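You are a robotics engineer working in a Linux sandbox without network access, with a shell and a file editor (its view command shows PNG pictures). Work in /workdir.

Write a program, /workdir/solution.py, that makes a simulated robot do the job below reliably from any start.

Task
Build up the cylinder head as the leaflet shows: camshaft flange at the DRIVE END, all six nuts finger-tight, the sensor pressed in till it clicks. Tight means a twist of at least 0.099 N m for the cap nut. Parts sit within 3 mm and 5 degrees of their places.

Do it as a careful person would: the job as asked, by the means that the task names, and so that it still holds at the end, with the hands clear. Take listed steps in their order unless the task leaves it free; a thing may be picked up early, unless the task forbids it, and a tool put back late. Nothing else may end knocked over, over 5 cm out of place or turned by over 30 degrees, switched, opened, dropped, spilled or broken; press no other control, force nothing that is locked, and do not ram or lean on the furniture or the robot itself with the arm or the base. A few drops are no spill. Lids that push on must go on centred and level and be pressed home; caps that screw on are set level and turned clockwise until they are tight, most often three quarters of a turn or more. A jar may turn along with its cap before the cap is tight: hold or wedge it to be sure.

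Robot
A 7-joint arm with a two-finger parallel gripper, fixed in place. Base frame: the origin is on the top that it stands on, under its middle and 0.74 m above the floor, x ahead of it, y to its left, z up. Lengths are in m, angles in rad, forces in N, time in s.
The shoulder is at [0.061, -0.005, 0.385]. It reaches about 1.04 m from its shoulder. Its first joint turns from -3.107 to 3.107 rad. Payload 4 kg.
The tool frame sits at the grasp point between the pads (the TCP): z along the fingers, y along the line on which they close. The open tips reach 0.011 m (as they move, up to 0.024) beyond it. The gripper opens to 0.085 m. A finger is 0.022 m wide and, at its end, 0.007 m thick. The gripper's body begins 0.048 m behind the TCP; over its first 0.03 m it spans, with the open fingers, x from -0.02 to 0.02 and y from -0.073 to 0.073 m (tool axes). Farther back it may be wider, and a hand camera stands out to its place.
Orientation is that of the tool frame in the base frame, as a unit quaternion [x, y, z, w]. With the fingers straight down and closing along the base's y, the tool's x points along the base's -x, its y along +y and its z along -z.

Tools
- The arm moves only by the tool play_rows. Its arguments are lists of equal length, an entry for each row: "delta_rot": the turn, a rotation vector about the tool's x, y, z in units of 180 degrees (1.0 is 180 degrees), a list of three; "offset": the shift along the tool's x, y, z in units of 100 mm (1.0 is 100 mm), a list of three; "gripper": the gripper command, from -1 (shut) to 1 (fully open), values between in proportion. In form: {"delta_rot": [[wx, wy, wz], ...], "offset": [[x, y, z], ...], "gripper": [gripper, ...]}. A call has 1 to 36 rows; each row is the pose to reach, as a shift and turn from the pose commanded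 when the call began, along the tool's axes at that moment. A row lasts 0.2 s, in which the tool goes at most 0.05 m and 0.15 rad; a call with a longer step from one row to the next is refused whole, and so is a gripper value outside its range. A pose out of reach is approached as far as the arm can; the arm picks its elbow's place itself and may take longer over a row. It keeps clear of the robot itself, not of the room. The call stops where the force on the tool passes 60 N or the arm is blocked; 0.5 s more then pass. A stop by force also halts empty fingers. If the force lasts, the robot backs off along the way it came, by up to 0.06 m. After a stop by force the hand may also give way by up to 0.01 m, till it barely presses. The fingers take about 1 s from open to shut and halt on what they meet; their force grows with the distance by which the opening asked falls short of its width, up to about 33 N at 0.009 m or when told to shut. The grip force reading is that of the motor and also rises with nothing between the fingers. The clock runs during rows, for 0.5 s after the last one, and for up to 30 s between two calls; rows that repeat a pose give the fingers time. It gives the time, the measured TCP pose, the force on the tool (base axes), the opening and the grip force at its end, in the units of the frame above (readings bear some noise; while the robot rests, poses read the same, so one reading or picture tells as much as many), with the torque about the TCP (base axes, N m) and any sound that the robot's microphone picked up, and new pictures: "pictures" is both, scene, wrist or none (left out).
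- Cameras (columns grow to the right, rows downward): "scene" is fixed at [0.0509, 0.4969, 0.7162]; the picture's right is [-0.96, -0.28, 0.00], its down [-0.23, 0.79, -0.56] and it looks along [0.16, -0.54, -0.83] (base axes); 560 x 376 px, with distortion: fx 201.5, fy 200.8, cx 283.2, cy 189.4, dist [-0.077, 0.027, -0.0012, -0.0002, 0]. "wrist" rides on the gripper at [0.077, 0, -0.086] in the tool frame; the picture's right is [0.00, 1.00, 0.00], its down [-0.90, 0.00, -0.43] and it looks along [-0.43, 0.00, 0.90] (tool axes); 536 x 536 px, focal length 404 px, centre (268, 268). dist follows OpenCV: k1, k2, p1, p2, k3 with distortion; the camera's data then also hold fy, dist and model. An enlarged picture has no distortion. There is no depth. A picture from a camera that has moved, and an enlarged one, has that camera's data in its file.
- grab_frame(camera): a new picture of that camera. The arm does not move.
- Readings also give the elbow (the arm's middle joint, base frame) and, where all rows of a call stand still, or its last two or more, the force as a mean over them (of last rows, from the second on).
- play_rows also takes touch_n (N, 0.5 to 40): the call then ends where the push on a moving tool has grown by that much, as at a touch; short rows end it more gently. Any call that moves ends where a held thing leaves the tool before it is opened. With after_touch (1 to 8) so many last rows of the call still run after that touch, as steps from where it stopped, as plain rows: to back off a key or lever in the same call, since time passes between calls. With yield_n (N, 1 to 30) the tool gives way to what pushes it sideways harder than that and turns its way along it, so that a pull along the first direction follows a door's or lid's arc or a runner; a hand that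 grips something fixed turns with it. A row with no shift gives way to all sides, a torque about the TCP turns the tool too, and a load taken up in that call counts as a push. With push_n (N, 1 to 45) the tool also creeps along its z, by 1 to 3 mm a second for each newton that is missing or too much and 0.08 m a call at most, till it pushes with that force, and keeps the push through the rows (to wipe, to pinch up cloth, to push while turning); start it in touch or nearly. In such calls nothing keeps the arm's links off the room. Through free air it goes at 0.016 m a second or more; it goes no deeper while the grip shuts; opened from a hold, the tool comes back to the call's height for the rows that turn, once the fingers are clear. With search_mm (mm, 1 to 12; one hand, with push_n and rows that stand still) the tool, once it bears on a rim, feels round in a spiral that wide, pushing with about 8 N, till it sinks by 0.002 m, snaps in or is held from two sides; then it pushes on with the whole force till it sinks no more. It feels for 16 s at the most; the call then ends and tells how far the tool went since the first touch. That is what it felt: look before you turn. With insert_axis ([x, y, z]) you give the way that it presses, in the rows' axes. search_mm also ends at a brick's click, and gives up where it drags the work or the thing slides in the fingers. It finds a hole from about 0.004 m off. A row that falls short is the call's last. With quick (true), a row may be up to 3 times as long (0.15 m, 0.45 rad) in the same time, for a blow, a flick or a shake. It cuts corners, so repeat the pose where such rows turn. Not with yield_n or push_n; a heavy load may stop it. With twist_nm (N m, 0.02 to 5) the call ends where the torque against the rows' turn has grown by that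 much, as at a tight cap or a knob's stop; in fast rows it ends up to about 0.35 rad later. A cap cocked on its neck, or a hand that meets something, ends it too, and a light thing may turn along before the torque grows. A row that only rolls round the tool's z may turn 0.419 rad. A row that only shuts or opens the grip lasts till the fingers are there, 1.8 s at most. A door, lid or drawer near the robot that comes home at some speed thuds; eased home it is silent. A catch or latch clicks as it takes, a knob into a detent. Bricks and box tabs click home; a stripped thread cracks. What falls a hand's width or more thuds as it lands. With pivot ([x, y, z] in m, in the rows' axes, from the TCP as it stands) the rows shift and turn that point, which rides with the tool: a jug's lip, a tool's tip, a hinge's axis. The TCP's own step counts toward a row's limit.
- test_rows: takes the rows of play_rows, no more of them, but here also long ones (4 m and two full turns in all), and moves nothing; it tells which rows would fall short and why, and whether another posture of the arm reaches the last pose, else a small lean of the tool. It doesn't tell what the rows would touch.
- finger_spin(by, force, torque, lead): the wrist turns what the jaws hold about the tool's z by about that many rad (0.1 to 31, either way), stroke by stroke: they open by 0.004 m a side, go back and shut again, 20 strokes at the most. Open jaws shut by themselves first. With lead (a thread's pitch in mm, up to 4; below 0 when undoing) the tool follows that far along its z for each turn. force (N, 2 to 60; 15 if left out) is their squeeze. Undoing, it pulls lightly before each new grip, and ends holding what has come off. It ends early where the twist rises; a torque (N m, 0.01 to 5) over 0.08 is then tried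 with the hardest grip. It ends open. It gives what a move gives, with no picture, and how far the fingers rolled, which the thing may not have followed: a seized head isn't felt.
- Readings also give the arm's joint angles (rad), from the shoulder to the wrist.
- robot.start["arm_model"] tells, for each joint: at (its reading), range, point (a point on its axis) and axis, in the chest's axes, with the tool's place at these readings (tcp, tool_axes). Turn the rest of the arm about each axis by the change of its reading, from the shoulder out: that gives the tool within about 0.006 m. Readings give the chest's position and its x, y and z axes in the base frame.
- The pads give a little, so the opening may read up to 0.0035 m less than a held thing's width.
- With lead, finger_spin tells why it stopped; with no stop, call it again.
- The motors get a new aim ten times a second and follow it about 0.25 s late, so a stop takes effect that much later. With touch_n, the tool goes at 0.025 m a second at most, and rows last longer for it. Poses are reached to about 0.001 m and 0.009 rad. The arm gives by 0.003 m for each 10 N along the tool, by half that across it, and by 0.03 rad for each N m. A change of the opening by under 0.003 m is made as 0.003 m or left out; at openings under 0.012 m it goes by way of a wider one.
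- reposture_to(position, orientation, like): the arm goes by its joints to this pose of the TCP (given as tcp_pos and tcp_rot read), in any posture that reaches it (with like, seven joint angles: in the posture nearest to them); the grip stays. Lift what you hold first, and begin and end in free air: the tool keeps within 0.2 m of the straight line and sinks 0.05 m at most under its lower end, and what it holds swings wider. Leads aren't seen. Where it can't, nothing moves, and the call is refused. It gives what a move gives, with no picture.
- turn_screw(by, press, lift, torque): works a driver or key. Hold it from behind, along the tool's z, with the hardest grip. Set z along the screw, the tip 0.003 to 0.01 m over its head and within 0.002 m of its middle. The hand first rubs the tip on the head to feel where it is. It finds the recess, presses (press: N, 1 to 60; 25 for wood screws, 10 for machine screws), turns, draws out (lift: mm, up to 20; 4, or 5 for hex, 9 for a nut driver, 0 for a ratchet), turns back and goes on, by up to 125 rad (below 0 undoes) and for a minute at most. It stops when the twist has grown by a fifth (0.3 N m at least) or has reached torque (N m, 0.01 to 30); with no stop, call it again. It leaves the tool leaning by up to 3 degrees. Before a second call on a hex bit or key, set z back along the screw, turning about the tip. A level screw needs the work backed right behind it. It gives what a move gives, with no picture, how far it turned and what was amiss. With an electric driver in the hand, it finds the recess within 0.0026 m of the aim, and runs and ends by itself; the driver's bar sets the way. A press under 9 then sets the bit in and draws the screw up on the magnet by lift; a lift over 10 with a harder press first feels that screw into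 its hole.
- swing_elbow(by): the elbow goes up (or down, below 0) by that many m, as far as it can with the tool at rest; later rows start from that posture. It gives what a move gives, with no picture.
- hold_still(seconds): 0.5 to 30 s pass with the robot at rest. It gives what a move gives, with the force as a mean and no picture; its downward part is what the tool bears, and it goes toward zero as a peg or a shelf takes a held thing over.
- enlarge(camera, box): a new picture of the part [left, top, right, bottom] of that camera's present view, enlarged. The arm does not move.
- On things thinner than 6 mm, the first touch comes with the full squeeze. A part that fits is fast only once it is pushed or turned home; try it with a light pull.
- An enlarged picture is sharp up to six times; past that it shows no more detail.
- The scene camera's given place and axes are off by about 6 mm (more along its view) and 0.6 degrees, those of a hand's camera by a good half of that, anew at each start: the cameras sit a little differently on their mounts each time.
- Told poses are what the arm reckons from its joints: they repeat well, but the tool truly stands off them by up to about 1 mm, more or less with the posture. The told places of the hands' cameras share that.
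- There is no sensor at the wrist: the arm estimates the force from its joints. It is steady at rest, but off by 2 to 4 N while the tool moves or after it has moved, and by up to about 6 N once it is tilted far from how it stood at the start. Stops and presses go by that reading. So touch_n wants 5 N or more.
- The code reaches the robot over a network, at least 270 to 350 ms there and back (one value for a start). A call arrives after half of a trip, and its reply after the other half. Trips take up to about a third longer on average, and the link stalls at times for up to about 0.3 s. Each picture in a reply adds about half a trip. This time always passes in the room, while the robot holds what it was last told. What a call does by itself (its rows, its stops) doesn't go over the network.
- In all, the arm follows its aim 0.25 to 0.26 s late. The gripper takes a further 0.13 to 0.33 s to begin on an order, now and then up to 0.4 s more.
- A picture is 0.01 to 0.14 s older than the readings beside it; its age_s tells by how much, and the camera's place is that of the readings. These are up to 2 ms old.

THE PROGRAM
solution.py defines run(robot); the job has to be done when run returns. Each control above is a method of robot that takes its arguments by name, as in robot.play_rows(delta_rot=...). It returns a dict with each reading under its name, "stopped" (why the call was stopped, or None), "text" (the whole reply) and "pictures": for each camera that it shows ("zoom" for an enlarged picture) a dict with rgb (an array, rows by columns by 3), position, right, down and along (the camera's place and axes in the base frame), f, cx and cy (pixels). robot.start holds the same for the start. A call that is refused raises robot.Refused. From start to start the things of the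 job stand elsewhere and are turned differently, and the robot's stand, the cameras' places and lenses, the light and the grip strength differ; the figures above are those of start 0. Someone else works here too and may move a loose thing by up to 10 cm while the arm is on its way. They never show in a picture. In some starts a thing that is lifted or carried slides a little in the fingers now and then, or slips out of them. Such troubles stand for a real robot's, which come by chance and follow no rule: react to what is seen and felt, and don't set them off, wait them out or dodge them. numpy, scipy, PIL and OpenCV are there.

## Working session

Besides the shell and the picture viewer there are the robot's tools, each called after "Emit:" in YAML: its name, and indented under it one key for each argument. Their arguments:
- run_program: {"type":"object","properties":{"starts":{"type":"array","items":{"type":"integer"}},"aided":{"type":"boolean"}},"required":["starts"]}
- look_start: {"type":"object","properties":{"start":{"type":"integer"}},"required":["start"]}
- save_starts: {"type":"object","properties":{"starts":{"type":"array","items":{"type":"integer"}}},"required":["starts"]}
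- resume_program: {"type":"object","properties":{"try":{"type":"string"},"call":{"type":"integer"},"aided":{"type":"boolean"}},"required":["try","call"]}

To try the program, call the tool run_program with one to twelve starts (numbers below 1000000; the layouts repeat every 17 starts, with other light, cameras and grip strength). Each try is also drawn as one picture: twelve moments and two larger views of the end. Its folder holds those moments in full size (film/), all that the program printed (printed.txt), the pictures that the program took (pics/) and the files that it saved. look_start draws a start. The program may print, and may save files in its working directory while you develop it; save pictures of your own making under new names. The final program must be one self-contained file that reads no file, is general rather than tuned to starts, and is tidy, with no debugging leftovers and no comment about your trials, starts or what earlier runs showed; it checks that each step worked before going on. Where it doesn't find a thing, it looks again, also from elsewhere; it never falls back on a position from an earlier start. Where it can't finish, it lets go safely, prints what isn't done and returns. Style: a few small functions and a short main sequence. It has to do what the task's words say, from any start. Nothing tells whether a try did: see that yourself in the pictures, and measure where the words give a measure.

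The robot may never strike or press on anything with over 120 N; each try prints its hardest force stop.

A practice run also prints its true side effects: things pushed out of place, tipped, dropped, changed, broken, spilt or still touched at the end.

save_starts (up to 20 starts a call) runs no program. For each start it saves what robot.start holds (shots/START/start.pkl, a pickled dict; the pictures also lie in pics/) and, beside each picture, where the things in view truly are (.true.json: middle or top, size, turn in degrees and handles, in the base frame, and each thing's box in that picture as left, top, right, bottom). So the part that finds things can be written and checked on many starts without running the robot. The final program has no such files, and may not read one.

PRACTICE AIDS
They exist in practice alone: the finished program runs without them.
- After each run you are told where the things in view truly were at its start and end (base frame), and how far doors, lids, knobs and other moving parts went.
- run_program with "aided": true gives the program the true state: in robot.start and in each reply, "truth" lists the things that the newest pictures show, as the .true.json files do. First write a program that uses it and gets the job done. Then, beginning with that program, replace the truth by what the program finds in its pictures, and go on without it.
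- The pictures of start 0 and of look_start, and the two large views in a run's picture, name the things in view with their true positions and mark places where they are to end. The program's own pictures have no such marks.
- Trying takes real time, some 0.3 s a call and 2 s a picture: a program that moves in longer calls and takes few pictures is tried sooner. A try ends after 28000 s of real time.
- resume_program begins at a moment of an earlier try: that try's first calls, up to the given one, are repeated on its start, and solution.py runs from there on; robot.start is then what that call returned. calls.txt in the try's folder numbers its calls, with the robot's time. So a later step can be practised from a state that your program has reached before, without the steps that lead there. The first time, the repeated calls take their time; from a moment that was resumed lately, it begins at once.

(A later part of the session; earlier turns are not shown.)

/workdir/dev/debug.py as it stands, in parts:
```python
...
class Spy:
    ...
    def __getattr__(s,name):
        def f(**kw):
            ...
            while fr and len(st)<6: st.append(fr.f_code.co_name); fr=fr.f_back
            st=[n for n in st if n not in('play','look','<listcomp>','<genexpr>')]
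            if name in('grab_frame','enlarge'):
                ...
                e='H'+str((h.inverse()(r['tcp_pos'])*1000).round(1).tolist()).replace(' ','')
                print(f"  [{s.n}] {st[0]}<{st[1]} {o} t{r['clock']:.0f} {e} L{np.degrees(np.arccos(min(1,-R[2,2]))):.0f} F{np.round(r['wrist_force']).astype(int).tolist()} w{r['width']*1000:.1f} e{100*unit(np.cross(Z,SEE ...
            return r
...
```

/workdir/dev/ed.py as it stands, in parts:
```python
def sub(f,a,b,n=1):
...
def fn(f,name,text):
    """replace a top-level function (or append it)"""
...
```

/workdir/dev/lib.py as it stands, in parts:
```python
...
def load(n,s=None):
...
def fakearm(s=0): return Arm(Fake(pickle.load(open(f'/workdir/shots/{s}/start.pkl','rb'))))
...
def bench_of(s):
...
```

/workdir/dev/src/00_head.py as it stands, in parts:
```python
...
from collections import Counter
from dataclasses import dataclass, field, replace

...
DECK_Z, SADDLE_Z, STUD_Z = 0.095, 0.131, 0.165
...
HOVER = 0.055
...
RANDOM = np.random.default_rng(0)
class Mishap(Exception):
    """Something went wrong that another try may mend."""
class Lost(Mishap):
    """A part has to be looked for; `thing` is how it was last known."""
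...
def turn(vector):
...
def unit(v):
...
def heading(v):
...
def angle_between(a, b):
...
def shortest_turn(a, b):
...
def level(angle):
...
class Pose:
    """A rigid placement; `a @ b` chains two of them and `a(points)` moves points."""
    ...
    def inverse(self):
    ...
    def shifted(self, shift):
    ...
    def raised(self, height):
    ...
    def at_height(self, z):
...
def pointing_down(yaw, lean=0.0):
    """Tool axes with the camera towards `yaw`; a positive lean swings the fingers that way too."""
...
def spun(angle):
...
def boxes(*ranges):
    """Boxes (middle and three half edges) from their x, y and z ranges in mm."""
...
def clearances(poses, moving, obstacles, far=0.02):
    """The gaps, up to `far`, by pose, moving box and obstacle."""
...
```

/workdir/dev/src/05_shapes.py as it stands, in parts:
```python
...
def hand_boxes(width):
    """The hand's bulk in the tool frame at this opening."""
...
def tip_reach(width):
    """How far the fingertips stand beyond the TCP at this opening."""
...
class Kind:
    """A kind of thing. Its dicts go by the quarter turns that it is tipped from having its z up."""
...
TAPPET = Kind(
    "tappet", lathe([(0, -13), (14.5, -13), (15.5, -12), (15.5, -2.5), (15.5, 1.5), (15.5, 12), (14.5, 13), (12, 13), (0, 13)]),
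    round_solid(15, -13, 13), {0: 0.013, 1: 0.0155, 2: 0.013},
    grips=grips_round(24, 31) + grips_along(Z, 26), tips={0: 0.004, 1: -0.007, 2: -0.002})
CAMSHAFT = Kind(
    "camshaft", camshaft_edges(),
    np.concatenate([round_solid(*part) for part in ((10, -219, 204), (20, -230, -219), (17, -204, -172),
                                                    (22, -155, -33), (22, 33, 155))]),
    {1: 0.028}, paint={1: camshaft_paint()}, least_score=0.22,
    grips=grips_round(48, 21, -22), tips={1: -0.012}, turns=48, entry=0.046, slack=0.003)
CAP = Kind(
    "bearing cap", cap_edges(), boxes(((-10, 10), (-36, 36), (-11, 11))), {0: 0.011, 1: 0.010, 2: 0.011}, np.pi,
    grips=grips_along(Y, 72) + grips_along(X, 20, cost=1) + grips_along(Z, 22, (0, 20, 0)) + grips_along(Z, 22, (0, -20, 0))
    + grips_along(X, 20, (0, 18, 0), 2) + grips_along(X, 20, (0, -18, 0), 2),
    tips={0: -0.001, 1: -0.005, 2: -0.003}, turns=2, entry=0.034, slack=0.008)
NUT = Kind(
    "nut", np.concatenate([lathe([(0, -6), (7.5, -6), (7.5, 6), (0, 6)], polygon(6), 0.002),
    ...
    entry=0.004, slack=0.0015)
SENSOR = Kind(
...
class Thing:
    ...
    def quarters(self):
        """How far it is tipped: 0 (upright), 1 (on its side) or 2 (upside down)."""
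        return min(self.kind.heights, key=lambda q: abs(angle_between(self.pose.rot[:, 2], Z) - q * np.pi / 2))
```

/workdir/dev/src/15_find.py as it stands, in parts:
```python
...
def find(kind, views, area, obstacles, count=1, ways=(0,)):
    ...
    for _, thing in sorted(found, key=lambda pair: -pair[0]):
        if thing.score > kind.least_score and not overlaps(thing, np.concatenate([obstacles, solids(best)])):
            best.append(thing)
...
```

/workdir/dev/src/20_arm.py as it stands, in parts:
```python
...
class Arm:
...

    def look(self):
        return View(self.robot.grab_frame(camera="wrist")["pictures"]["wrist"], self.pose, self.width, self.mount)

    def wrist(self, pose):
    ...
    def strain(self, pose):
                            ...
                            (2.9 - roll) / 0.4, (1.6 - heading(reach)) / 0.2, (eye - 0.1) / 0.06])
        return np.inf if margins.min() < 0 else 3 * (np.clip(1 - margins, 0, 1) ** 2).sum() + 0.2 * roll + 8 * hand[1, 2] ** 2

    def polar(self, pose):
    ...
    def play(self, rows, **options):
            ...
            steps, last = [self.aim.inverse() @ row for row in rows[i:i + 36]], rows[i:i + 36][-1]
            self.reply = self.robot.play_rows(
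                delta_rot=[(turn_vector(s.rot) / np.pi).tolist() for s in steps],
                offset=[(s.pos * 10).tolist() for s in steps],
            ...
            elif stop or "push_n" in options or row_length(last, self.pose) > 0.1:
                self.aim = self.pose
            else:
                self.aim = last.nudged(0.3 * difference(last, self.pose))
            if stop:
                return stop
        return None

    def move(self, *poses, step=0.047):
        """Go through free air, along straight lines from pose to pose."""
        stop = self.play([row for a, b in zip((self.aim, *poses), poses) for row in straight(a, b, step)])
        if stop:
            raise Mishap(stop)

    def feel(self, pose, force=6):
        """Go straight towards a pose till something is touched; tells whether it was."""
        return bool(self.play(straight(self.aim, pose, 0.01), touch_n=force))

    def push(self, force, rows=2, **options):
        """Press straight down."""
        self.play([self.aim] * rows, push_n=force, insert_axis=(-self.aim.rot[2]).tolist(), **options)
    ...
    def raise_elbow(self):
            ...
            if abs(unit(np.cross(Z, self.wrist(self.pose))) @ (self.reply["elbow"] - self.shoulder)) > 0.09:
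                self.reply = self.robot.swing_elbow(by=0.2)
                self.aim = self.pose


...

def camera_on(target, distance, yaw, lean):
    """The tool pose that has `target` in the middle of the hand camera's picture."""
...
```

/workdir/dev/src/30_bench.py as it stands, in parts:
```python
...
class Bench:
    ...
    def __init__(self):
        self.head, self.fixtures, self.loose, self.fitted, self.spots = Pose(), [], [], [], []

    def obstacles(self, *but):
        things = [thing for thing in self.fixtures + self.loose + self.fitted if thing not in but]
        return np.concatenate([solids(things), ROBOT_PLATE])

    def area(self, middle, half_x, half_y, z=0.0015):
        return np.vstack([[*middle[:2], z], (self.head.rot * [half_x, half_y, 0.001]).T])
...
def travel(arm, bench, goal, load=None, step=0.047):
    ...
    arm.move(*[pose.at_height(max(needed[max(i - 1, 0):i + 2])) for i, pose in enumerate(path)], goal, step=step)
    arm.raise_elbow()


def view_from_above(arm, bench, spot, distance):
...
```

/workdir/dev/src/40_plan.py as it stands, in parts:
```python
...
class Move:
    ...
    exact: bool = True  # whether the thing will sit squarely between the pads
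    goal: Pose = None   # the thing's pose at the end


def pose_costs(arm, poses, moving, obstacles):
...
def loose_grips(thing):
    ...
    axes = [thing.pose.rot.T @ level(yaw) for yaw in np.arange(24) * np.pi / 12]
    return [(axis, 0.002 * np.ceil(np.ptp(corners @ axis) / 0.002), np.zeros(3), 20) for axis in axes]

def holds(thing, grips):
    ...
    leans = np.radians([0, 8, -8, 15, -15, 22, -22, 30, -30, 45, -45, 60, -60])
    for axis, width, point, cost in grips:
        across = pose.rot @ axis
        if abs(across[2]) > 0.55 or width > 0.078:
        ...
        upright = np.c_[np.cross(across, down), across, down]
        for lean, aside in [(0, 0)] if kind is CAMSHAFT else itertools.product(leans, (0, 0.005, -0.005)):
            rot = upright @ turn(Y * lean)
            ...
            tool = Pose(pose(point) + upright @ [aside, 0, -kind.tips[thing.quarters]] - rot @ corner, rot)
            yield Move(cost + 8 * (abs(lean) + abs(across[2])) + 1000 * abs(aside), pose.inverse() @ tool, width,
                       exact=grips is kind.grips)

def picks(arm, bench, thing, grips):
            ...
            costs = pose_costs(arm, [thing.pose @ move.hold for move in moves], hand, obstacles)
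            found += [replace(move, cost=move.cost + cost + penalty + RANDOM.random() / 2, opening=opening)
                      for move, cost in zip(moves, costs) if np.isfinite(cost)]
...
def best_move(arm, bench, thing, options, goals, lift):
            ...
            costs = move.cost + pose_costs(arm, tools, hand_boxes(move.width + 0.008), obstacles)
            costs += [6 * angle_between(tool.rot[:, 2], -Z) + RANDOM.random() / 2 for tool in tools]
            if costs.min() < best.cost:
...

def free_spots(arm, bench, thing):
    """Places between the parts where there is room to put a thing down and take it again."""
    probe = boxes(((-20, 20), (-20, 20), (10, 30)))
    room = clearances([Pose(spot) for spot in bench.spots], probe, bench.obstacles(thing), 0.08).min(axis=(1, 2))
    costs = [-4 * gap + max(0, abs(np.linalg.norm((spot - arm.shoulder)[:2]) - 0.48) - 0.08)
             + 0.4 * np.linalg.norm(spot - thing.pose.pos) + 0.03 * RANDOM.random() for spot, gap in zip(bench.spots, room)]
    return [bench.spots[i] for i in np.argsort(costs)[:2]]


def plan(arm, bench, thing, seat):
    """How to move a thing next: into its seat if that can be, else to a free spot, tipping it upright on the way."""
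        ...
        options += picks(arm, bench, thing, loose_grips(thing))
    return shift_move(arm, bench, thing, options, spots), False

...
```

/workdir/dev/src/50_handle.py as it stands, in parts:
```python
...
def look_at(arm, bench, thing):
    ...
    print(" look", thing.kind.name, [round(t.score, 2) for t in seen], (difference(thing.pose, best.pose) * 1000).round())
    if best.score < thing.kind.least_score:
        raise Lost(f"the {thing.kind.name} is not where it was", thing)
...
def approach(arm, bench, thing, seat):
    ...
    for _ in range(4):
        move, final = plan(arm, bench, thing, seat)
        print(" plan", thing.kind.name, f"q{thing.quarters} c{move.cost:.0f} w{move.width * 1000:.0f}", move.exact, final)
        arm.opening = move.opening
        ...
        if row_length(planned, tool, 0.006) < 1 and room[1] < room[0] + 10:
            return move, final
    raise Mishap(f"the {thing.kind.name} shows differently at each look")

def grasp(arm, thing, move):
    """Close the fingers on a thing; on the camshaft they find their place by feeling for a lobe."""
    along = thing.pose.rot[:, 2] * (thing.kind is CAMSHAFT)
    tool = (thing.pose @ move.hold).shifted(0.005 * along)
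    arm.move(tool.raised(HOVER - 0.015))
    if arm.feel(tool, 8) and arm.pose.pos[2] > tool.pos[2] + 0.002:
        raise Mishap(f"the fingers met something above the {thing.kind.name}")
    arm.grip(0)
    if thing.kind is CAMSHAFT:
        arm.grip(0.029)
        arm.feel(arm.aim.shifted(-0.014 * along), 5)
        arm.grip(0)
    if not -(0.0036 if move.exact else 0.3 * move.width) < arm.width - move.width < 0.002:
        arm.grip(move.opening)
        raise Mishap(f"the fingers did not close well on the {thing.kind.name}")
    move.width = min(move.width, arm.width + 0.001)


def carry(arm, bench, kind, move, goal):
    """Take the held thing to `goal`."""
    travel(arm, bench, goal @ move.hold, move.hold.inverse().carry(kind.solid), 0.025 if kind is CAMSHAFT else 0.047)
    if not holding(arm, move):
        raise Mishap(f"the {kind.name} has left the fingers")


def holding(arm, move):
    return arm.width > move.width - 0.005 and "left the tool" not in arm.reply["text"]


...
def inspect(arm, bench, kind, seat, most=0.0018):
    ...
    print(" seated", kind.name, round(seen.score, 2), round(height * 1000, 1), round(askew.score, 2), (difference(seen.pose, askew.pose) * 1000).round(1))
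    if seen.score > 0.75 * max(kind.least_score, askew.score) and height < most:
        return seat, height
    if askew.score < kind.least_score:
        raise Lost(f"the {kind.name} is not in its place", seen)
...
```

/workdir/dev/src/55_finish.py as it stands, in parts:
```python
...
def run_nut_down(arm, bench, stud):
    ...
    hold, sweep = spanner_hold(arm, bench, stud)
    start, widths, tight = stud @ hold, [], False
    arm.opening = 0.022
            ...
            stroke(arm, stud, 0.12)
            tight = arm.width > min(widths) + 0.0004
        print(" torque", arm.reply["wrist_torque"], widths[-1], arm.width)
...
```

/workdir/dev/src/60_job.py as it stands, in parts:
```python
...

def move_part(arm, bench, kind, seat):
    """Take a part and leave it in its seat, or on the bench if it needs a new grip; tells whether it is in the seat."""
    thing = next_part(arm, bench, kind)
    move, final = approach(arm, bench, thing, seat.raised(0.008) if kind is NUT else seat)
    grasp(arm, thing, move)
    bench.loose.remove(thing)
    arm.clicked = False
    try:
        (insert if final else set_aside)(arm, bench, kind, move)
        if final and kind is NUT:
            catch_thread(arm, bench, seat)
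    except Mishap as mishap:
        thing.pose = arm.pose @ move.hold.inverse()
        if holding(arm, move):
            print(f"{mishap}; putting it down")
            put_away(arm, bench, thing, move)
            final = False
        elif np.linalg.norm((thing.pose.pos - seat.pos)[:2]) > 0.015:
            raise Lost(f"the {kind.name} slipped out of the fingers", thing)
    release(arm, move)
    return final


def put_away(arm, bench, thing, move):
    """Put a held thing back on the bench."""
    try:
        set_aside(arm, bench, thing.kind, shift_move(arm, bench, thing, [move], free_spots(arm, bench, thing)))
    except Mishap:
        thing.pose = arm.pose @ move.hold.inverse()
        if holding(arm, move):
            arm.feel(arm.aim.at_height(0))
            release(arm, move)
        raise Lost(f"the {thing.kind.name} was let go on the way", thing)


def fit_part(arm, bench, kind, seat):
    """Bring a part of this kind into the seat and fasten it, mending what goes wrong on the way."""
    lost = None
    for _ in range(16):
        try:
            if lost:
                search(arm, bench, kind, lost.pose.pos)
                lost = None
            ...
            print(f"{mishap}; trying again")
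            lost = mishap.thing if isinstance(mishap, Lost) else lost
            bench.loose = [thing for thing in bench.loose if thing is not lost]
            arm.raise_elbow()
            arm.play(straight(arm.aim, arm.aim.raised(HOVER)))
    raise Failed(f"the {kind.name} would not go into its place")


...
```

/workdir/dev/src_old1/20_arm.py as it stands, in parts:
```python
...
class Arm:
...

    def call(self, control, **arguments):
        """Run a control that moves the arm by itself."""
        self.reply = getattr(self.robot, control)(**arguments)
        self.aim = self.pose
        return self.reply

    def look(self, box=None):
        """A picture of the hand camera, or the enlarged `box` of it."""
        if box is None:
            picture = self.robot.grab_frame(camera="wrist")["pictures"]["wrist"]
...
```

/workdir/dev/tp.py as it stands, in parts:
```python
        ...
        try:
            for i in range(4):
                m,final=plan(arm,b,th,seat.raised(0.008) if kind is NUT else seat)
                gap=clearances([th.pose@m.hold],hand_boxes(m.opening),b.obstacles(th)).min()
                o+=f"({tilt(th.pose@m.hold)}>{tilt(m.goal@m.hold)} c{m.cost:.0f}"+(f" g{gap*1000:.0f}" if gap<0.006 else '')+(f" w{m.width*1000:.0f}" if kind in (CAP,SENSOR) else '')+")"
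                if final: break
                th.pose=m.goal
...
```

View /workdir/dev/a.png

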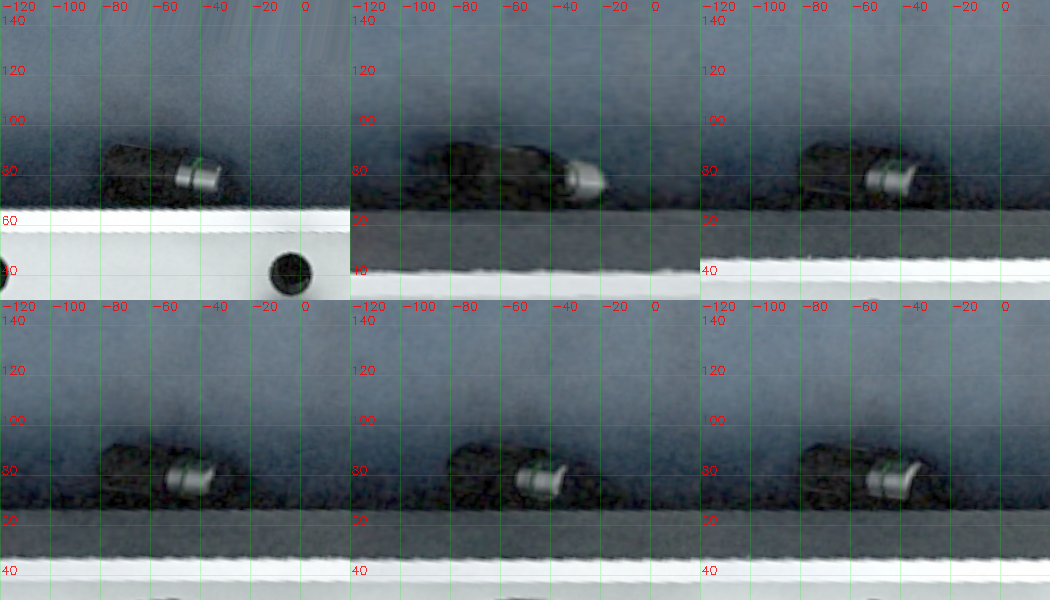

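```bash
cd /workdir
cat > /tmp/e.py <<'EOF'
exec(open('/workdir/dev/ed.py').read())
# thresholds
sub('05','''        return min(self.kind.heights, key=lambda q: abs(angle_between(self.pose.rot[:, 2], Z) - q * np.pi / 2))
''','''        return min(self.kind.heights, key=lambda q: abs(angle_between(self.pose.rot[:, 2], Z) - q * np.pi / 2))

    @property
    def least_score(self):
        """The score from which on the pictures bear it out."""
        return self.kind.least_score if self.quarters in self.kind.paint else Kind.least_score
''')
sub('15','if thing.score > kind.least_score and not overlaps','if thing.score > thing.least_score and not overlaps')
sub('50','if best.score < thing.kind.least_score:','if best.score < best.least_score:')
sub('50','max(kind.least_score, askew.score)','max(seen.least_score, askew.score)')
sub('50','if askew.score < kind.least_score:','if askew.score < askew.least_score:')
# arm
sub('20','''    def look(self):
        return View(self.robot.grab_frame(camera="wrist")["pictures"]["wrist"], self.pose, self.width, self.mount)
''','''    def call(self, control, **arguments):
        try:
            return getattr(self.robot, control)(**arguments)
        except self.robot.Refused as refusal:
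            raise Mishap(f"{control} was refused: {refusal}") from refusal

    def look(self):
        return View(self.call("grab_frame", camera="wrist")["pictures"]["wrist"], self.pose, self.width, self.mount)
''')
sub('20','''            self.reply = self.robot.play_rows(
                delta_rot''','''            self.reply = self.call(
                "play_rows", delta_rot''')
sub('20','self.robot.swing_elbow(by=0.2)','self.call("swing_elbow", by=0.2)')
sub('20','''        return np.inf if margins.min() < 0 else 3 * (np.clip(1 - margins, 0, 1) ** 2).sum() + 0.2 * roll + 8 * hand[1, 2] ** 2
''','''        sideways = (8 if hand[0, 2] > 0.25 else 30) * hand[1, 2] ** 2
        return np.inf if margins.min() < 0 else 3 * (np.clip(1 - margins, 0, 1) ** 2).sum() + 0.2 * roll + sideways
''')
sub('20','''        stop = self.play([row for a, b in zip((self.aim, *poses), poses) for row in straight(a, b, step)])
        if stop:
            raise Mishap(stop)
''','''        stop = self.play(through([self.aim, *poses], step))
        if stop:
            raise Mishap(stop)
''')
sub('20','''                self.aim = self.pose


def difference''','''                self.aim = self.pose

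    @property
    def wrist_flipped(self):
        return abs(self.reply["joint angles"][4]) > 1.9 and self.reply["joint angles"][5] < 0

    def unwind(self):
        """Rise clear of everything and go by the joints to a plain posture."""
        bearing, radius = self.polar(self.aim)[:2]
        high = self.aim.shifted(level(bearing) * (np.clip(radius, 0.38, 0.55) - radius)).at_height(0.36)
        self.play(through([self.aim, self.aim.raised(0.1), high]))
        bearing = float(np.clip(bearing, -1, 0.7))
        home = self.from_polar([bearing, 0.45, 0.36, 0, 0, 0])
        self.reply = self.call("reposture_to", position=home.pos.tolist(), like=[bearing, 0.3, 0, 1.6, 0, 1.2, 0],
                               orientation=Rotation.from_matrix(home.rot).as_quat().tolist())
        self.aim = self.pose


def difference''')
sub('20','''def camera_on(''','''def through(poses, step=0.047):
    return [row for a, b in zip(poses, poses[1:]) for row in straight(a, b, step)]


def camera_on(''')
# bench
sub('30','''self.spots = Pose(), [], [], [], []
''','''self.spots = Pose(), [], [], [], []
        self.mishaps = 0

    def whim(self):
        """A random cost that makes plans vary the more, the oftener they have failed."""
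        return RANDOM.random() * (0.5 + 1.5 * self.mishaps)
''')
fn('30','travel','''
def low_path(arm, bench, goal, load, step):
    """Rows over to the goal, no higher than the things on the way ask."""
    moving, obstacles = hand_boxes(arm.width), np.concatenate([bench.obstacles(), LOW_CLUTTER])
    if load is None:
        path = arm.arc(goal)
    else:
        path, moving = arm.arc(goal, route(arm, bench, goal.pos), step), np.concatenate([moving, load])
        path[1:-1] = [pose.at_height(0) for pose in path[1:-1]]
    levels, needed = np.arange(0.4, 0.04, -0.01), []
    for pose in path:
        free = clearances([pose.at_height(z) for z in levels], moving, obstacles).min(axis=(1, 2)) > 0.014
        needed.append(max(pose.pos[2], levels[max(np.argmin(np.r_[free, False]) - 1, 0)]))
    return through([arm.aim, *[pose.at_height(max(needed[max(i - 1, 0):i + 2])) for i, pose in enumerate(path)], goal], step)


def travel(arm, bench, goal, load=None, step=0.047):
    """Go to the goal, a second time from a plain posture if need be; `load` is the bulk of what the hand holds."""
    for first in (True, False):
        stop = arm.play(low_path(arm, bench, goal, load, step))
        if not stop:
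            arm.raise_elbow()
        if first and (stop == "out of reach" or not stop and arm.wrist_flipped):
            arm.unwind()
        elif stop:
            raise Mishap(stop)
        else:
            return
''')
fn('30','search','''
def search(arm, bench, kind, last=None):
    """Look for a missing part: round the place where it was last known, else over the whole bench."""
    if last:
        near, size, distance = last.pose.pos * [1, 1, 0], *((0.35, 0.42) if kind is CAMSHAFT else (0.18, 0.34))
        away = np.sign(bench.head.inverse()(near)[1]) * bench.head.rot[:, 1]
        spots, area = near + [0.08 * bench.head.rot[:, 0], -0.08 * bench.head.rot[:, 0], 0.06 * away], bench.area(near, size, size)
    else:
        spots, area, distance = bench.head([[x, y, 0] for x, y in SURVEY_SPOTS]), bench.whole(), 0.42
    views = [view for spot in spots for view in view_from_above(arm, bench, spot, distance)]
    areas = [area] if kind is CAMSHAFT else [area, bench.area(bench.head.pos, 0.205, 0.06, DECK_Z)]
    found = [thing for area in areas for thing in recognise(bench, kind, views, area, [0, 1] if kind is TAPPET else kind.heights)]
    if last and last.pose.pos[2] > DECK_Z - 0.01:
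        found.append(best_fit(last, views, bench.obstacles()))
    for thing in sorted(found, key=lambda thing: -thing.score):
        if bench.missing(kind) and thing.score > thing.least_score and not overlaps(thing, solids(bench.loose)):
            bench.loose.insert(0, thing)
''')
# plan
sub('40','''    return [(axis, 0.002 * np.ceil(np.ptp(corners @ axis) / 0.002), np.zeros(3), 20) for axis in axes]''',
'''    return ([(axis, 0.002 * np.ceil(np.ptp(corners @ axis) / 0.002), np.zeros(3), 20) for axis in axes]
            + [(*grip[:3], grip[3] + 12) for grip in thing.kind.grips])''')
sub('40','''    for axis, width, point, cost in grips:
        across''','''    asides = (0, 0.005, -0.005) if grips is kind.grips else (0, 0.005, -0.005, 0.009, -0.009)
    for axis, width, point, cost in grips:
        across''')
sub('40','itertools.product(leans, (0, 0.005, -0.005)):','itertools.product(leans, asides):')
sub('40','''            yield Move(cost + 8 * (abs(lean) + abs(across[2])) + 1000 * abs(aside), pose.inverse() @ tool, width,
                       exact=grips is kind.grips)''','''            if abs(aside) < 0.007 or (abs(lean) < 0.6 and aside * lean <= 0):
                yield Move(cost + 8 * (abs(lean) + abs(across[2])) + 1000 * abs(aside), pose.inverse() @ tool, width,
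                           exact=grips is kind.grips)''')
sub('40','penalty + RANDOM.random() / 2','penalty + bench.whim()')
sub('40','-Z) + RANDOM.random() / 2 for','-Z) + bench.whim() for')
fn('40','free_spots','''
def free_spots(arm, bench, thing):
    """Places between the parts where there is room to put a thing down and take it again."""
    probe = boxes(((-20, 20), (-20, 20), (10, 30)))
    room = clearances([Pose(spot) for spot in bench.spots], probe, bench.obstacles(thing), 0.08).min(axis=(1, 2))
    bearings, radii = np.array([arm.polar(Pose(spot, pointing_down(0)))[:2] for spot in bench.spots]).T
    costs = (-4 * room + (np.abs(radii - 0.5) - 0.08).clip(0) + 0.5 * (np.abs(bearings) - 0.8).clip(0)
             + 0.4 * np.linalg.norm(bench.spots - thing.pose.pos, axis=1) + [0.06 * bench.whim() for _ in room])
    return bench.spots[np.argsort(costs)[:2]]
''')
fn('40','plan','''
def onward(arm, bench, thing, seat, spots):
    """The best move of a thing into its seat or, if it is tipped, a quarter turn nearer upright; None if it is too awkward."""
    kind, options = thing.kind, list(picks(arm, bench, thing, thing.kind.grips))
    if thing.quarters == min(kind.heights):
        seats = [seat @ spun(2 * np.pi * i / kind.turns) for i in range(kind.turns)]
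        move = replace(best_move(arm, bench, thing, options, seats, kind.slack / 2), final=True)
        return move if move.goal and move.cost < options[0].cost + 60 else None
    goals = [Pose(spot) @ spun(yaw) @ kind.resting(thing.quarters - 1) @ spun(half)
             for spot in spots for yaw in np.arange(12) * np.pi / 6 for half in (0, np.pi)]
    move = best_move(arm, bench, thing, options, goals, 0.008)
    return move if move.cost < 45 else None


def plan(arm, bench, thing, seat):
    """How to move a thing next: onward if that can be, else to a spot from which it can go on."""
    spots = free_spots(arm, bench, thing)
    move = onward(arm, bench, thing, seat, spots)
    if move:
        return move
    options = list(picks(arm, bench, thing, thing.kind.grips))
    if thing.kind is not CAMSHAFT and not (options and options[0].cost < 20):
        options += picks(arm, bench, thing, loose_grips(thing))
    shifts = shift_moves(arm, bench, thing, options, spots)
    for move in shifts[:8]:
        with supposed(thing, move.goal):
            if onward(arm, bench, thing, seat, spots):
                return move
    return shifts[0] if shifts else shove_move(arm, bench, thing)


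@contextmanager
def supposed(thing, pose):
    real, thing.pose = thing.pose, pose
    yield
    thing.pose = real
''')
fn('40','shift_move','''
def shift_moves(arm, bench, thing, options, spots):
    """Ways to put a thing on one of the spots with the same side up, cheapest first."""
    resting = Pose(Z * thing.kind.heights[thing.quarters], shortest_turn(thing.upward, Z) @ thing.pose.rot)
    moves = [best_move(arm, bench, thing, options, [Pose(spot) @ spun(yaw) @ resting for spot in spots], 0.008)
             for yaw in np.arange(12) * np.pi / 6]
    return sorted([move for move in moves if move.goal], key=lambda move: move.cost)


def shove_goals(arm, bench, thing):
    """For each way along the bench, the nearest place to which a thing can slide and where it can be taken."""
    obstacles = bench.obstacles(thing)
    least = min(clearances([thing.pose], thing.kind.solid, obstacles).min(), 0) - 0.001
    for way in level(heading(bench.head.rot[:, 0])) @ np.array([turn(Z * i * np.pi / 4) for i in range(8)]):
        for goal in [thing.pose.shifted(way * distance) for distance in np.arange(0.03, 0.2, 0.025)]:
            if clearances([goal], thing.kind.solid, obstacles).min() < least:
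                break
            with supposed(thing, goal):
                pick = next(picks(arm, bench, thing, thing.kind.grips), None)
            if pick and pick.cost < 30:
                yield way, goal
                break


def shove_move(arm, bench, thing):
    """The best way to push a thing that the fingers can't get round to a place where they can."""
    corners, hand, moves = thing.pose(thing.kind.edges[:, 0]), hand_boxes(0), []
    for way, goal in shove_goals(arm, bench, thing):
        behind = (thing.pose.pos + way * (((corners - thing.pose.pos) @ way).min() - 0.02)) * [1, 1, 0]
        across, tools = np.cross(Z, way), []
        for along, aside, yaw, shift in itertools.product((0, 0.25, -0.25, 0.4, -0.4, 0.55, -0.55), (0, 0.15, -0.15, 0.3, -0.3),
                                                          np.arange(4) * np.pi / 2, (0, 0.007, -0.007)):
            rot = turn(along * across + aside * way) @ pointing_down(heading(way) + yaw)
            tip_z = corners[:, 2].min() + 0.004 + np.abs(rot[2, :2]) @ [0.011, 0.0075]
            tools.append(Pose(behind + shift * across + tip_z * Z - tip_reach(0) * rot[:, 2], rot))
        costs = pose_costs(arm, tools, hand, bench.obstacles()) + [8 * angle_between(tool.rot[:, 2], -Z) for tool in tools]
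        for share in (0.5, 1):
            costs += pose_costs(arm, [tool.shifted(share * (goal.pos - thing.pose.pos)) for tool in tools], hand, bench.obstacles(thing))
        moves.append(Move(costs.min() + 100 * np.linalg.norm(goal.pos - thing.pose.pos),
                          thing.pose.inverse() @ tools[costs.argmin()], 0, 0, goal=goal))
    if not any(np.isfinite(move.cost) for move in moves):
        raise Lost(f"there is no room to take the {thing.kind.name}", thing)
    return min(moves, key=lambda move: move.cost)
''')
sub('40','''    goal: Pose = None   # the thing's pose at the end
''','''    goal: Pose = None   # the thing's pose at the end
    final: bool = False  # whether that is its seat
''')
sub('00','from dataclasses import','from contextlib import contextmanager\nfrom dataclasses import')
# handling
sub('50','move, final = plan(arm','move = plan(arm')
sub('50','move.exact, final)','move.exact, move.final)')
sub('50','return move, final','return move')
fn('50','grasp','''
def grasp(arm, thing, move):
    """Close the fingers on a thing; on the camshaft they slide off its middle journal into the gap beside it."""
    along = thing.pose.rot[:, 2] * (thing.kind is CAMSHAFT)
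    tool = (thing.pose @ move.hold).shifted(0.005 * along)
    arm.move(tool.raised(HOVER - 0.015))
    if arm.feel(tool, 8) and arm.pose.pos[2] > tool.pos[2] + 0.002:
        raise Lost(f"the fingers met something above the {thing.kind.name}", thing)
    arm.grip(0)
    for slide in (0.007, 0.003, 0.003, 0.003):
        if thing.kind is CAMSHAFT and 0.023 < arm.width < 0.028:
            arm.grip(0.029)
            arm.move(arm.aim.shifted(-slide * along))
            arm.grip(0)
    if not -(0.0036 if move.exact else 0.3 * move.width) < arm.width - move.width < 0.002:
        let_go(arm, thing.kind, move.opening)
        raise Lost(f"the fingers did not close well on the {thing.kind.name}", thing)
    move.width = min(move.width, arm.width + 0.001)


def shove(arm, thing, move):
    """Push a thing along the bench with the shut fingertips."""
    arm.feel(thing.pose @ move.hold, 8)
    end = (move.goal @ move.hold).shifted(0.012 * unit(move.goal.pos - thing.pose.pos))
    arm.feel(end.at_height(arm.aim.pos[2]), 12)
    thing.pose = move.goal.shifted((arm.aim.pos - end.pos) * [1, 1, 0])
    arm.move(arm.aim.raised(HOVER))
''')
fn('50','release','''
def let_go(arm, kind, opening):
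    """Open the fingers, on the camshaft till they are clear of its lobes, and rise."""
    arm.grip(0.06 if kind is CAMSHAFT else min(opening, 0.085))
    arm.move(arm.aim.raised(HOVER))
''')
sub('55','''            tight = arm.width > min(widths) + 0.0004''','''            tight = 0.0004 < arm.width - min(widths) < 0.0013''')
sub('55','start, widths, tight = stud @ hold, [], False','start, widths, tight = stud @ hold, [0.013], False')
fn('60','move_part','''
def move_part(arm, bench, kind, seat):
    """Take a part and leave it in its seat, or on the bench if it needs a new grip; tells whether it is in the seat."""
    thing = next_part(arm, bench, kind)
    move = approach(arm, bench, thing, seat.raised(0.008) if kind is NUT else seat)
    if move.width == 0:
        shove(arm, thing, move)
        return False
    grasp(arm, thing, move)
    bench.loose.remove(thing)
    arm.clicked = False
    try:
        (insert if move.final else set_aside)(arm, bench, kind, move)
        if move.final and kind is NUT:
            catch_thread(arm, bench, seat)
    except Mishap as mishap:
        thing.pose = arm.pose @ move.hold.inverse()
        if holding(arm, move):
            print(f"{mishap}; putting it down")
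            put_away(arm, bench, thing, move)
            move.final = False
        elif np.linalg.norm((thing.pose.pos - seat.pos)[:2]) > 0.015 or not move.final:
            raise Lost(f"the {kind.name} slipped out of the fingers", thing)
    let_go(arm, kind, move.width + 0.01)
    return move.final
''')
fn('60','put_away','''
def put_away(arm, bench, thing, move):
    """Put a held thing back on the bench; failing that, set it down where it is."""
    for aside in shift_moves(arm, bench, thing, [move], free_spots(arm, bench, thing))[:2]:
        with suppress(Mishap):
            if holding(arm, move):
                return set_aside(arm, bench, thing.kind, aside)
    if holding(arm, move):
        arm.feel(arm.aim.at_height(0))
    thing.pose = arm.pose @ move.hold.inverse()
    let_go(arm, thing.kind, move.width + 0.01)
    raise Lost(f"the {thing.kind.name} was let go on the way", thing)
''')
sub('00','import contextmanager','import contextmanager, suppress')
sub('60','''    lost = None
    for _ in range(16):''','''    lost, bench.mishaps = None, 0
    for _ in range(16):''')
sub('60','search(arm, bench, kind, lost.pose.pos)','search(arm, bench, kind, lost)')
sub('60','''            lost = mishap.thing if''','''            bench.mishaps += 1
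            lost = mishap.thing if''')
sub('60','''            arm.raise_elbow()
            arm.play(straight(arm.aim, arm.aim.raised(HOVER)))
''','''            arm.play(straight(arm.aim, arm.aim.raised(HOVER)))
            arm.raise_elbow()
''')
EOF
python3 /tmp/e.py && python3 - <<'EOF'
s=open('/workdir/dev/tp.py').read()
s=s.replace("m,final=plan(","m=plan(").replace("if final: break","if m.final: break").replace('''if kind in (CAP,SENSOR) else '')+")"''','''if kind in (CAP,SENSOR) else '')+(f" shove {(b.head.rot.T@(m.goal.pos-th.pose.pos)*1000).round()}" if m.width==0 else '')+")"''').replace("range(4)","range(5)")
open('/workdir/dev/tp.py','w').write(s)
s=open('/workdir/dev/debug.py').read()
s=s.replace("""j7={r['joint angles'][6]:.1f}""","""j{np.round(r['joint angles'][4:],1).tolist()}""").replace("('play','look',","('play','call','look',")
open('/workdir/dev/debug.py','w').write(s)
EOF
export OMP_NUM_THREADS=1 OPENBLAS_NUM_THREADS=1
(python3 dev/tp.py 0 1 2 3 4 5 6 7 8 > /tmp/a.txt 2>&1 &  python3 dev/tp.py 9 10 11 12 13 14 15 16 > /tmp/b.txt 2>&1; wait); cat /tmp/a.txt /tmp/b.txt | sed 's/ tap([0-9]*>[0-9]* c1\?[0-9])//g; s/ nut([0-9]*>[0-9]* c1\?[0-9])//g; s/ bea([0-9]*>[0-9]* c1\?[0-9] w[0-9]*)//g'
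```

```text
0: cam(0>0 c10) sen(45>45 c35 w48)(45>45 c19 w19)(0>0 c4 w19) 7s
1: cam(30>0 c16 g5) nut(15>15 c9 g4) sen(45>45 c19 g4 w19)(30>60 c17 w19)(0>0 c4 w19) 6s
2: tap(22>22 c19 g6) cam(22>0 c14) bea(8>8 c9 g3 w72) sen !!there is no room to take the sensor 8s
3: tap(15>15 c12 g5) cam(0>0 c10) sen(0>0 c4 w19)(30>60 c18 w19)(0>0 c4 w19) 6s
4: cam(7>0 c11) nut(8>8 c5 g6) sen(22>22 c27 w46)(30>60 c18 w19)(0>0 c4 w19) 8s
5: cam(0>0 c10) bea(7>8 c9 g5 w20) nut(22>22 c24 g-0) sen(15>15 c27 w38)(45>45 c15 w19)(0>0 c4 w19) 7s
6: cam(8>0 c11) sen(45>45 c32 w50)(45>45 c16 w19)(0>0 c4 w19) 7s
7: tap(8>8 c14 g2) tap(15>15 c14 g3) cam(0>0 c10) sen(47>45 c20 g4 w19)(0>0 c4 w19) 6s
8: cam(0>0 c10) bea(13>15 c10 g5 w20) sen(60>60 c25 w46)(30>60 c20 w19)(0>0 c4 w19) 6s
9: tap(8>8 c7 g3) cam(0>0 c10) nut(0>0 c2 g5) sen(45>45 c27 g3 w46)(45>45 c17 w19)(0>0 c4 w19) 7s
10: tap(60>60 c23)(0>0 c1) tap(0>0 c11 g5) cam(0>0 c10) sen(33>60 c17 w19)(0>0 c4 w19) 6s
11: cam(0>0 c10) sen(0>0 c6 w46)(30>60 c21 w19)(0>0 c4 w19) 7s
12: cam(15>0 c12)(0>0 c1 w72) sen !!there is no room to take the sensor 10s
13: tap(8>8 c12 g6) cam(0>0 c10) sen(8>8 c5 w19) 5s
14: tap(0>0 c3 g6) cam(0>0 c10) bea(0>0 c4 g2 w72) sen(0>0 c2 w19)(45>45 c15 w19)(0>0 c4 w19) 7s
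15: cam(15>0 c12) nut(0>0 c2 g5) sen(45>45 c40 w50)(47>45 c23 w19)(0>0 c4 w19) 7s
16: cam(0>0 c10) MISSING sen(48>45 c35 w48)(45>45 c15 w19)(0>0 c3 w19) 7s
```

```bash
cd /workdir && export OMP_NUM_THREADS=1 OPENBLAS_NUM_THREADS=1 && cat > /tmp/d.py <<'EOF'
exec(open('/workdir/dev/lib.py').read())
for s in (2,12):
    b=bench_of(s); arm=fakearm(s)
    th=[t for t in b.loose if t.kind is SENSOR][0]; b.loose=[th]
    b.fitted=[Thing(k,b.head@p) for k,p in list(steps())[:-1]]
    H=b.head.inverse()
    print(s,(H(th.pose.pos)*1000).round(),(H.rot@th.pose.rot[:,2]).round(2),'gap',clearances([th.pose],SENSOR.solid,b.obstacles(th)).min())
    print([( (H.rot@w).round(1),(H(g.pos)*1000).round()) for w,g in shove_goals(arm,b,th)])
    obs=np.concatenate([b.obstacles(th),ROBOT_COLUMNS,BENCH_TOP])
    for d in ([0,0,0],[0.1,0,0],[0.15,0,0],[0.175,0,0]) if s==2 else ([0,0,0],[-0.004,0,0],[0,-0.03,0],[0,-0.06,0]):
      with supposed(th,th.pose.shifted(b.head.rot@d)):
        res=[]
        for m in holds(th,loose_grips(th)):
            t=th.pose@m.hold; st=max(arm.strain(t),arm.strain(t.raised(HOVER)))
            g=clearances([t],hand_boxes(m.width+0.008),obs)[0]; i,j=np.unravel_index(g.argmin(),g.shape)
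            if np.isfinite(st): res.append((round(g.min()*1000,1),round(st,1),round(m.cost),round(m.width*1000),round(np.degrees(angle_between(t.rot[:,2],-Z))),int(i),(H(obs[j,0])*1000).round().tolist()))
        print(d,len(res),[tuple(float(x) if not isinstance(x,list) else x for x in r) for r in sorted(res,reverse=True)[:3]])
EOF
python3 /tmp/d.py
```

```text
2 [-55.  82.   8.] [-1.    0.03 -0.  ] gap 0.002881098257486739
[(array([1., 0., 0.]), array([50., 82.,  8.]))]
[0, 0, 0] 512 [(-23.7, 3.2, 27.0, 48.0, 15.0, 8.0, [0.0, 65.0, 98.0]), (-24.1, 3.3, 19.0, 46.0, 15.0, 8.0, [0.0, 65.0, 98.0]), (-24.5, 3.0, 19.0, 46.0, 15.0, 14.0, [-94.0, 0.0, 131.0])]
[0.1, 0, 0] 853 [(3.0, 6.6, 19.0, 46.0, 15.0, 12.0, [0.0, 65.0, 98.0]), (2.8, 6.5, 27.0, 48.0, 15.0, 12.0, [0.0, 65.0, 98.0]), (1.9, 6.4, 31.0, 48.0, 15.0, 11.0, [-170.0, 275.0, 50.0])]
[0.15, 0, 0] 969 [(3.6, 4.7, 23.0, 46.0, 15.0, 2.0, [-210.0, 275.0, -51.0]), (3.6, 4.4, 31.0, 48.0, 15.0, 0.0, [-210.0, 275.0, -51.0]), (3.4, 8.2, 32.0, 48.0, 22.0, 0.0, [-210.0, 275.0, -51.0])]
[0.175, 0, 0] 1050 [(-7.7, 4.9, 31.0, 50.0, 15.0, 0.0, [165.0, -0.0, 7.0]), (-7.7, 2.0, 31.0, 50.0, 15.0, 2.0, [165.0, -0.0, 7.0]), (-8.1, 5.6, 32.0, 50.0, 22.0, 2.0, [165.0, -0.0, 7.0])]
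12 [-223.  -19.   14.] [-0.03 -1.   -0.  ] gap -0.0025064912832018227
[(array([ 0., -1.,  0.]), array([-223.,  -74.,   14.])), (array([-0.7, -0.7,  0. ]), array([-244.,  -41.,   14.])), (array([-1., -0.,  0.]), array([-253.,  -19.,   14.])), (array([-0.7,  0.7,  0. ]), array([-244.,    2.,   14.]))]
[0, 0, 0] 878 [(-0.8, 2.8, 31.0, 48.0, 45.0, 0.0, [0.0, 0.0, 47.0]), (-2.0, 2.9, 23.0, 46.0, 45.0, 0.0, [0.0, 0.0, 47.0]), (-5.6, 5.9, 33.0, 48.0, 30.0, 12.0, [-224.0, -0.0, 131.0])]
[-0.004, 0, 0] 875 [(3.2, 2.7, 31.0, 48.0, 45.0, 0.0, [0.0, 0.0, 47.0]), (2.0, 2.8, 23.0, 46.0, 45.0, 0.0, [0.0, 0.0, 47.0]), (-1.6, 5.9, 33.0, 48.0, 30.0, 12.0, [-224.0, -0.0, 131.0])]
[0, -0.03, 0] 941 [(7.3, 1.5, 33.0, 50.0, 30.0, 2.0, [0.0, 0.0, 47.0]), (7.0, 1.0, 32.0, 50.0, 22.0, 11.0, [-224.0, -0.0, 131.0]), (6.4, 2.2, 31.0, 50.0, 45.0, 2.0, [0.0, 0.0, 47.0])]
[0, -0.06, 0] 1064 [(11.1, 4.6, 31.0, 48.0, 45.0, 0.0, [-260.0, 325.0, -51.0]), (11.1, 1.6, 31.0, 48.0, 45.0, 0.0, [-260.0, 325.0, -51.0]), (11.0, 1.0, 31.0, 44.0, 45.0, 0.0, [-260.0, 325.0, -51.0])]
```

```bash
cd /workdir && export OMP_NUM_THREADS=1 OPENBLAS_NUM_THREADS=1 && cat > /tmp/d.py <<'EOF'
exec(open('/workdir/dev/lib.py').read())
s=2
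b=bench_of(s); arm=fakearm(s)
th=[t for t in b.loose if t.kind is SENSOR][0]; b.loose=[th]
H=b.head.inverse()
for fitted in (0,1):
  b.fitted=[Thing(k,b.head@p) for k,p in list(steps())[:-1]] if fitted else []
  obs=np.concatenate([b.obstacles(th),ROBOT_COLUMNS,BENCH_TOP])
  for X0,z in ((-0.09,0.008),(-0.06,0.019),(-0.04,0.019),(-0.02,0.008)):
    P=[];I=[]
    for ax in np.arange(-1.0,1.01,0.1):
      for ay in np.arange(-0.1,0.7,0.07):
        for yaw in np.arange(24)*np.pi/12:
            rot=b.head.rot@turn([-ay,ax,0])@pointing_down(yaw)
            t=Pose(b.head([X0,0.088,z])-tip_reach(0)*rot[:,2],rot)
            if np.isfinite(arm.strain(t)): P.append(t); I.append((ax,ay,np.degrees(yaw),arm.strain(t)))
    g=np.concatenate([clearances(P[i:i+200],hand_boxes(0),obs) for i in range(0,len(P),200)])
    m=g.min(axis=(1,2))
    for k in np.argsort(-m)[:2]:
        i,j=np.unravel_index(g[k].argmin(),g[k].shape); print(fitted,X0,len(P),np.round(I[k],2),round(m[k]*1000,1),i,(H(obs[j,0])*1000).round())
L=load(26,2); cv2.imwrite('dev/a.png',np.hstack([(255*(L[i]['pic']['rgb'][...,::-1]/255)**0.5).astype(np.uint8) for i in (3,14)]))
EOF
python3 /tmp/d.py
```

```text
0 -0.09 1524 [  0.4    0.18 270.     5.8 ] -7.1 12 [-170.  275.   50.]
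0 -0.09 1524 [ 0.3   0.04 90.    3.99] -8.3 11 [ 0. 65. 98.]
0 -0.06 1483 [ 0.3   0.04 90.    2.06] 1.3 12 [  0.   0. 113.]
0 -0.06 1483 [ 0.3   0.11 90.    3.05] -2.6 15 [-170.  275.   50.]
0 -0.04 1527 [ 0.2   0.11 90.    3.7 ] 1.9 15 [-170.  275.   50.]
0 -0.04 1527 [ 0.2   0.04 90.    2.53] 0.8 12 [  0.   0. 113.]
0 -0.02 1696 [ 0.1   0.04 90.    3.14] 0.9 12 [  0.   0. 113.]
0 -0.02 1696 [ 0.2   0.04 90.    1.35] -2.2 11 [ 0. 65. 98.]
1 -0.09 1524 [ 0.3   0.04 90.    3.99] -8.3 11 [ 0. 65. 98.]
1 -0.09 1524 [ 0.3  -0.03 90.    2.69] -9.9 11 [ 0. 65. 98.]
1 -0.06 1483 [ 0.3   0.04 90.    2.06] 1.3 12 [  0.   0. 113.]
1 -0.06 1483 [ 0.3   0.11 90.    3.05] -2.6 15 [-170.  275.   50.]
1 -0.04 1527 [ 0.2   0.11 90.    3.7 ] 1.9 15 [-170.  275.   50.]
1 -0.04 1527 [ 0.2   0.04 90.    2.53] 0.8 12 [  0.   0. 113.]
1 -0.02 1696 [ 0.1   0.04 90.    3.14] 0.9 12 [  0.   0. 113.]
1 -0.02 1696 [ 0.2   0.04 90.    1.35] -2.2 11 [ 0. 65. 98.]
```

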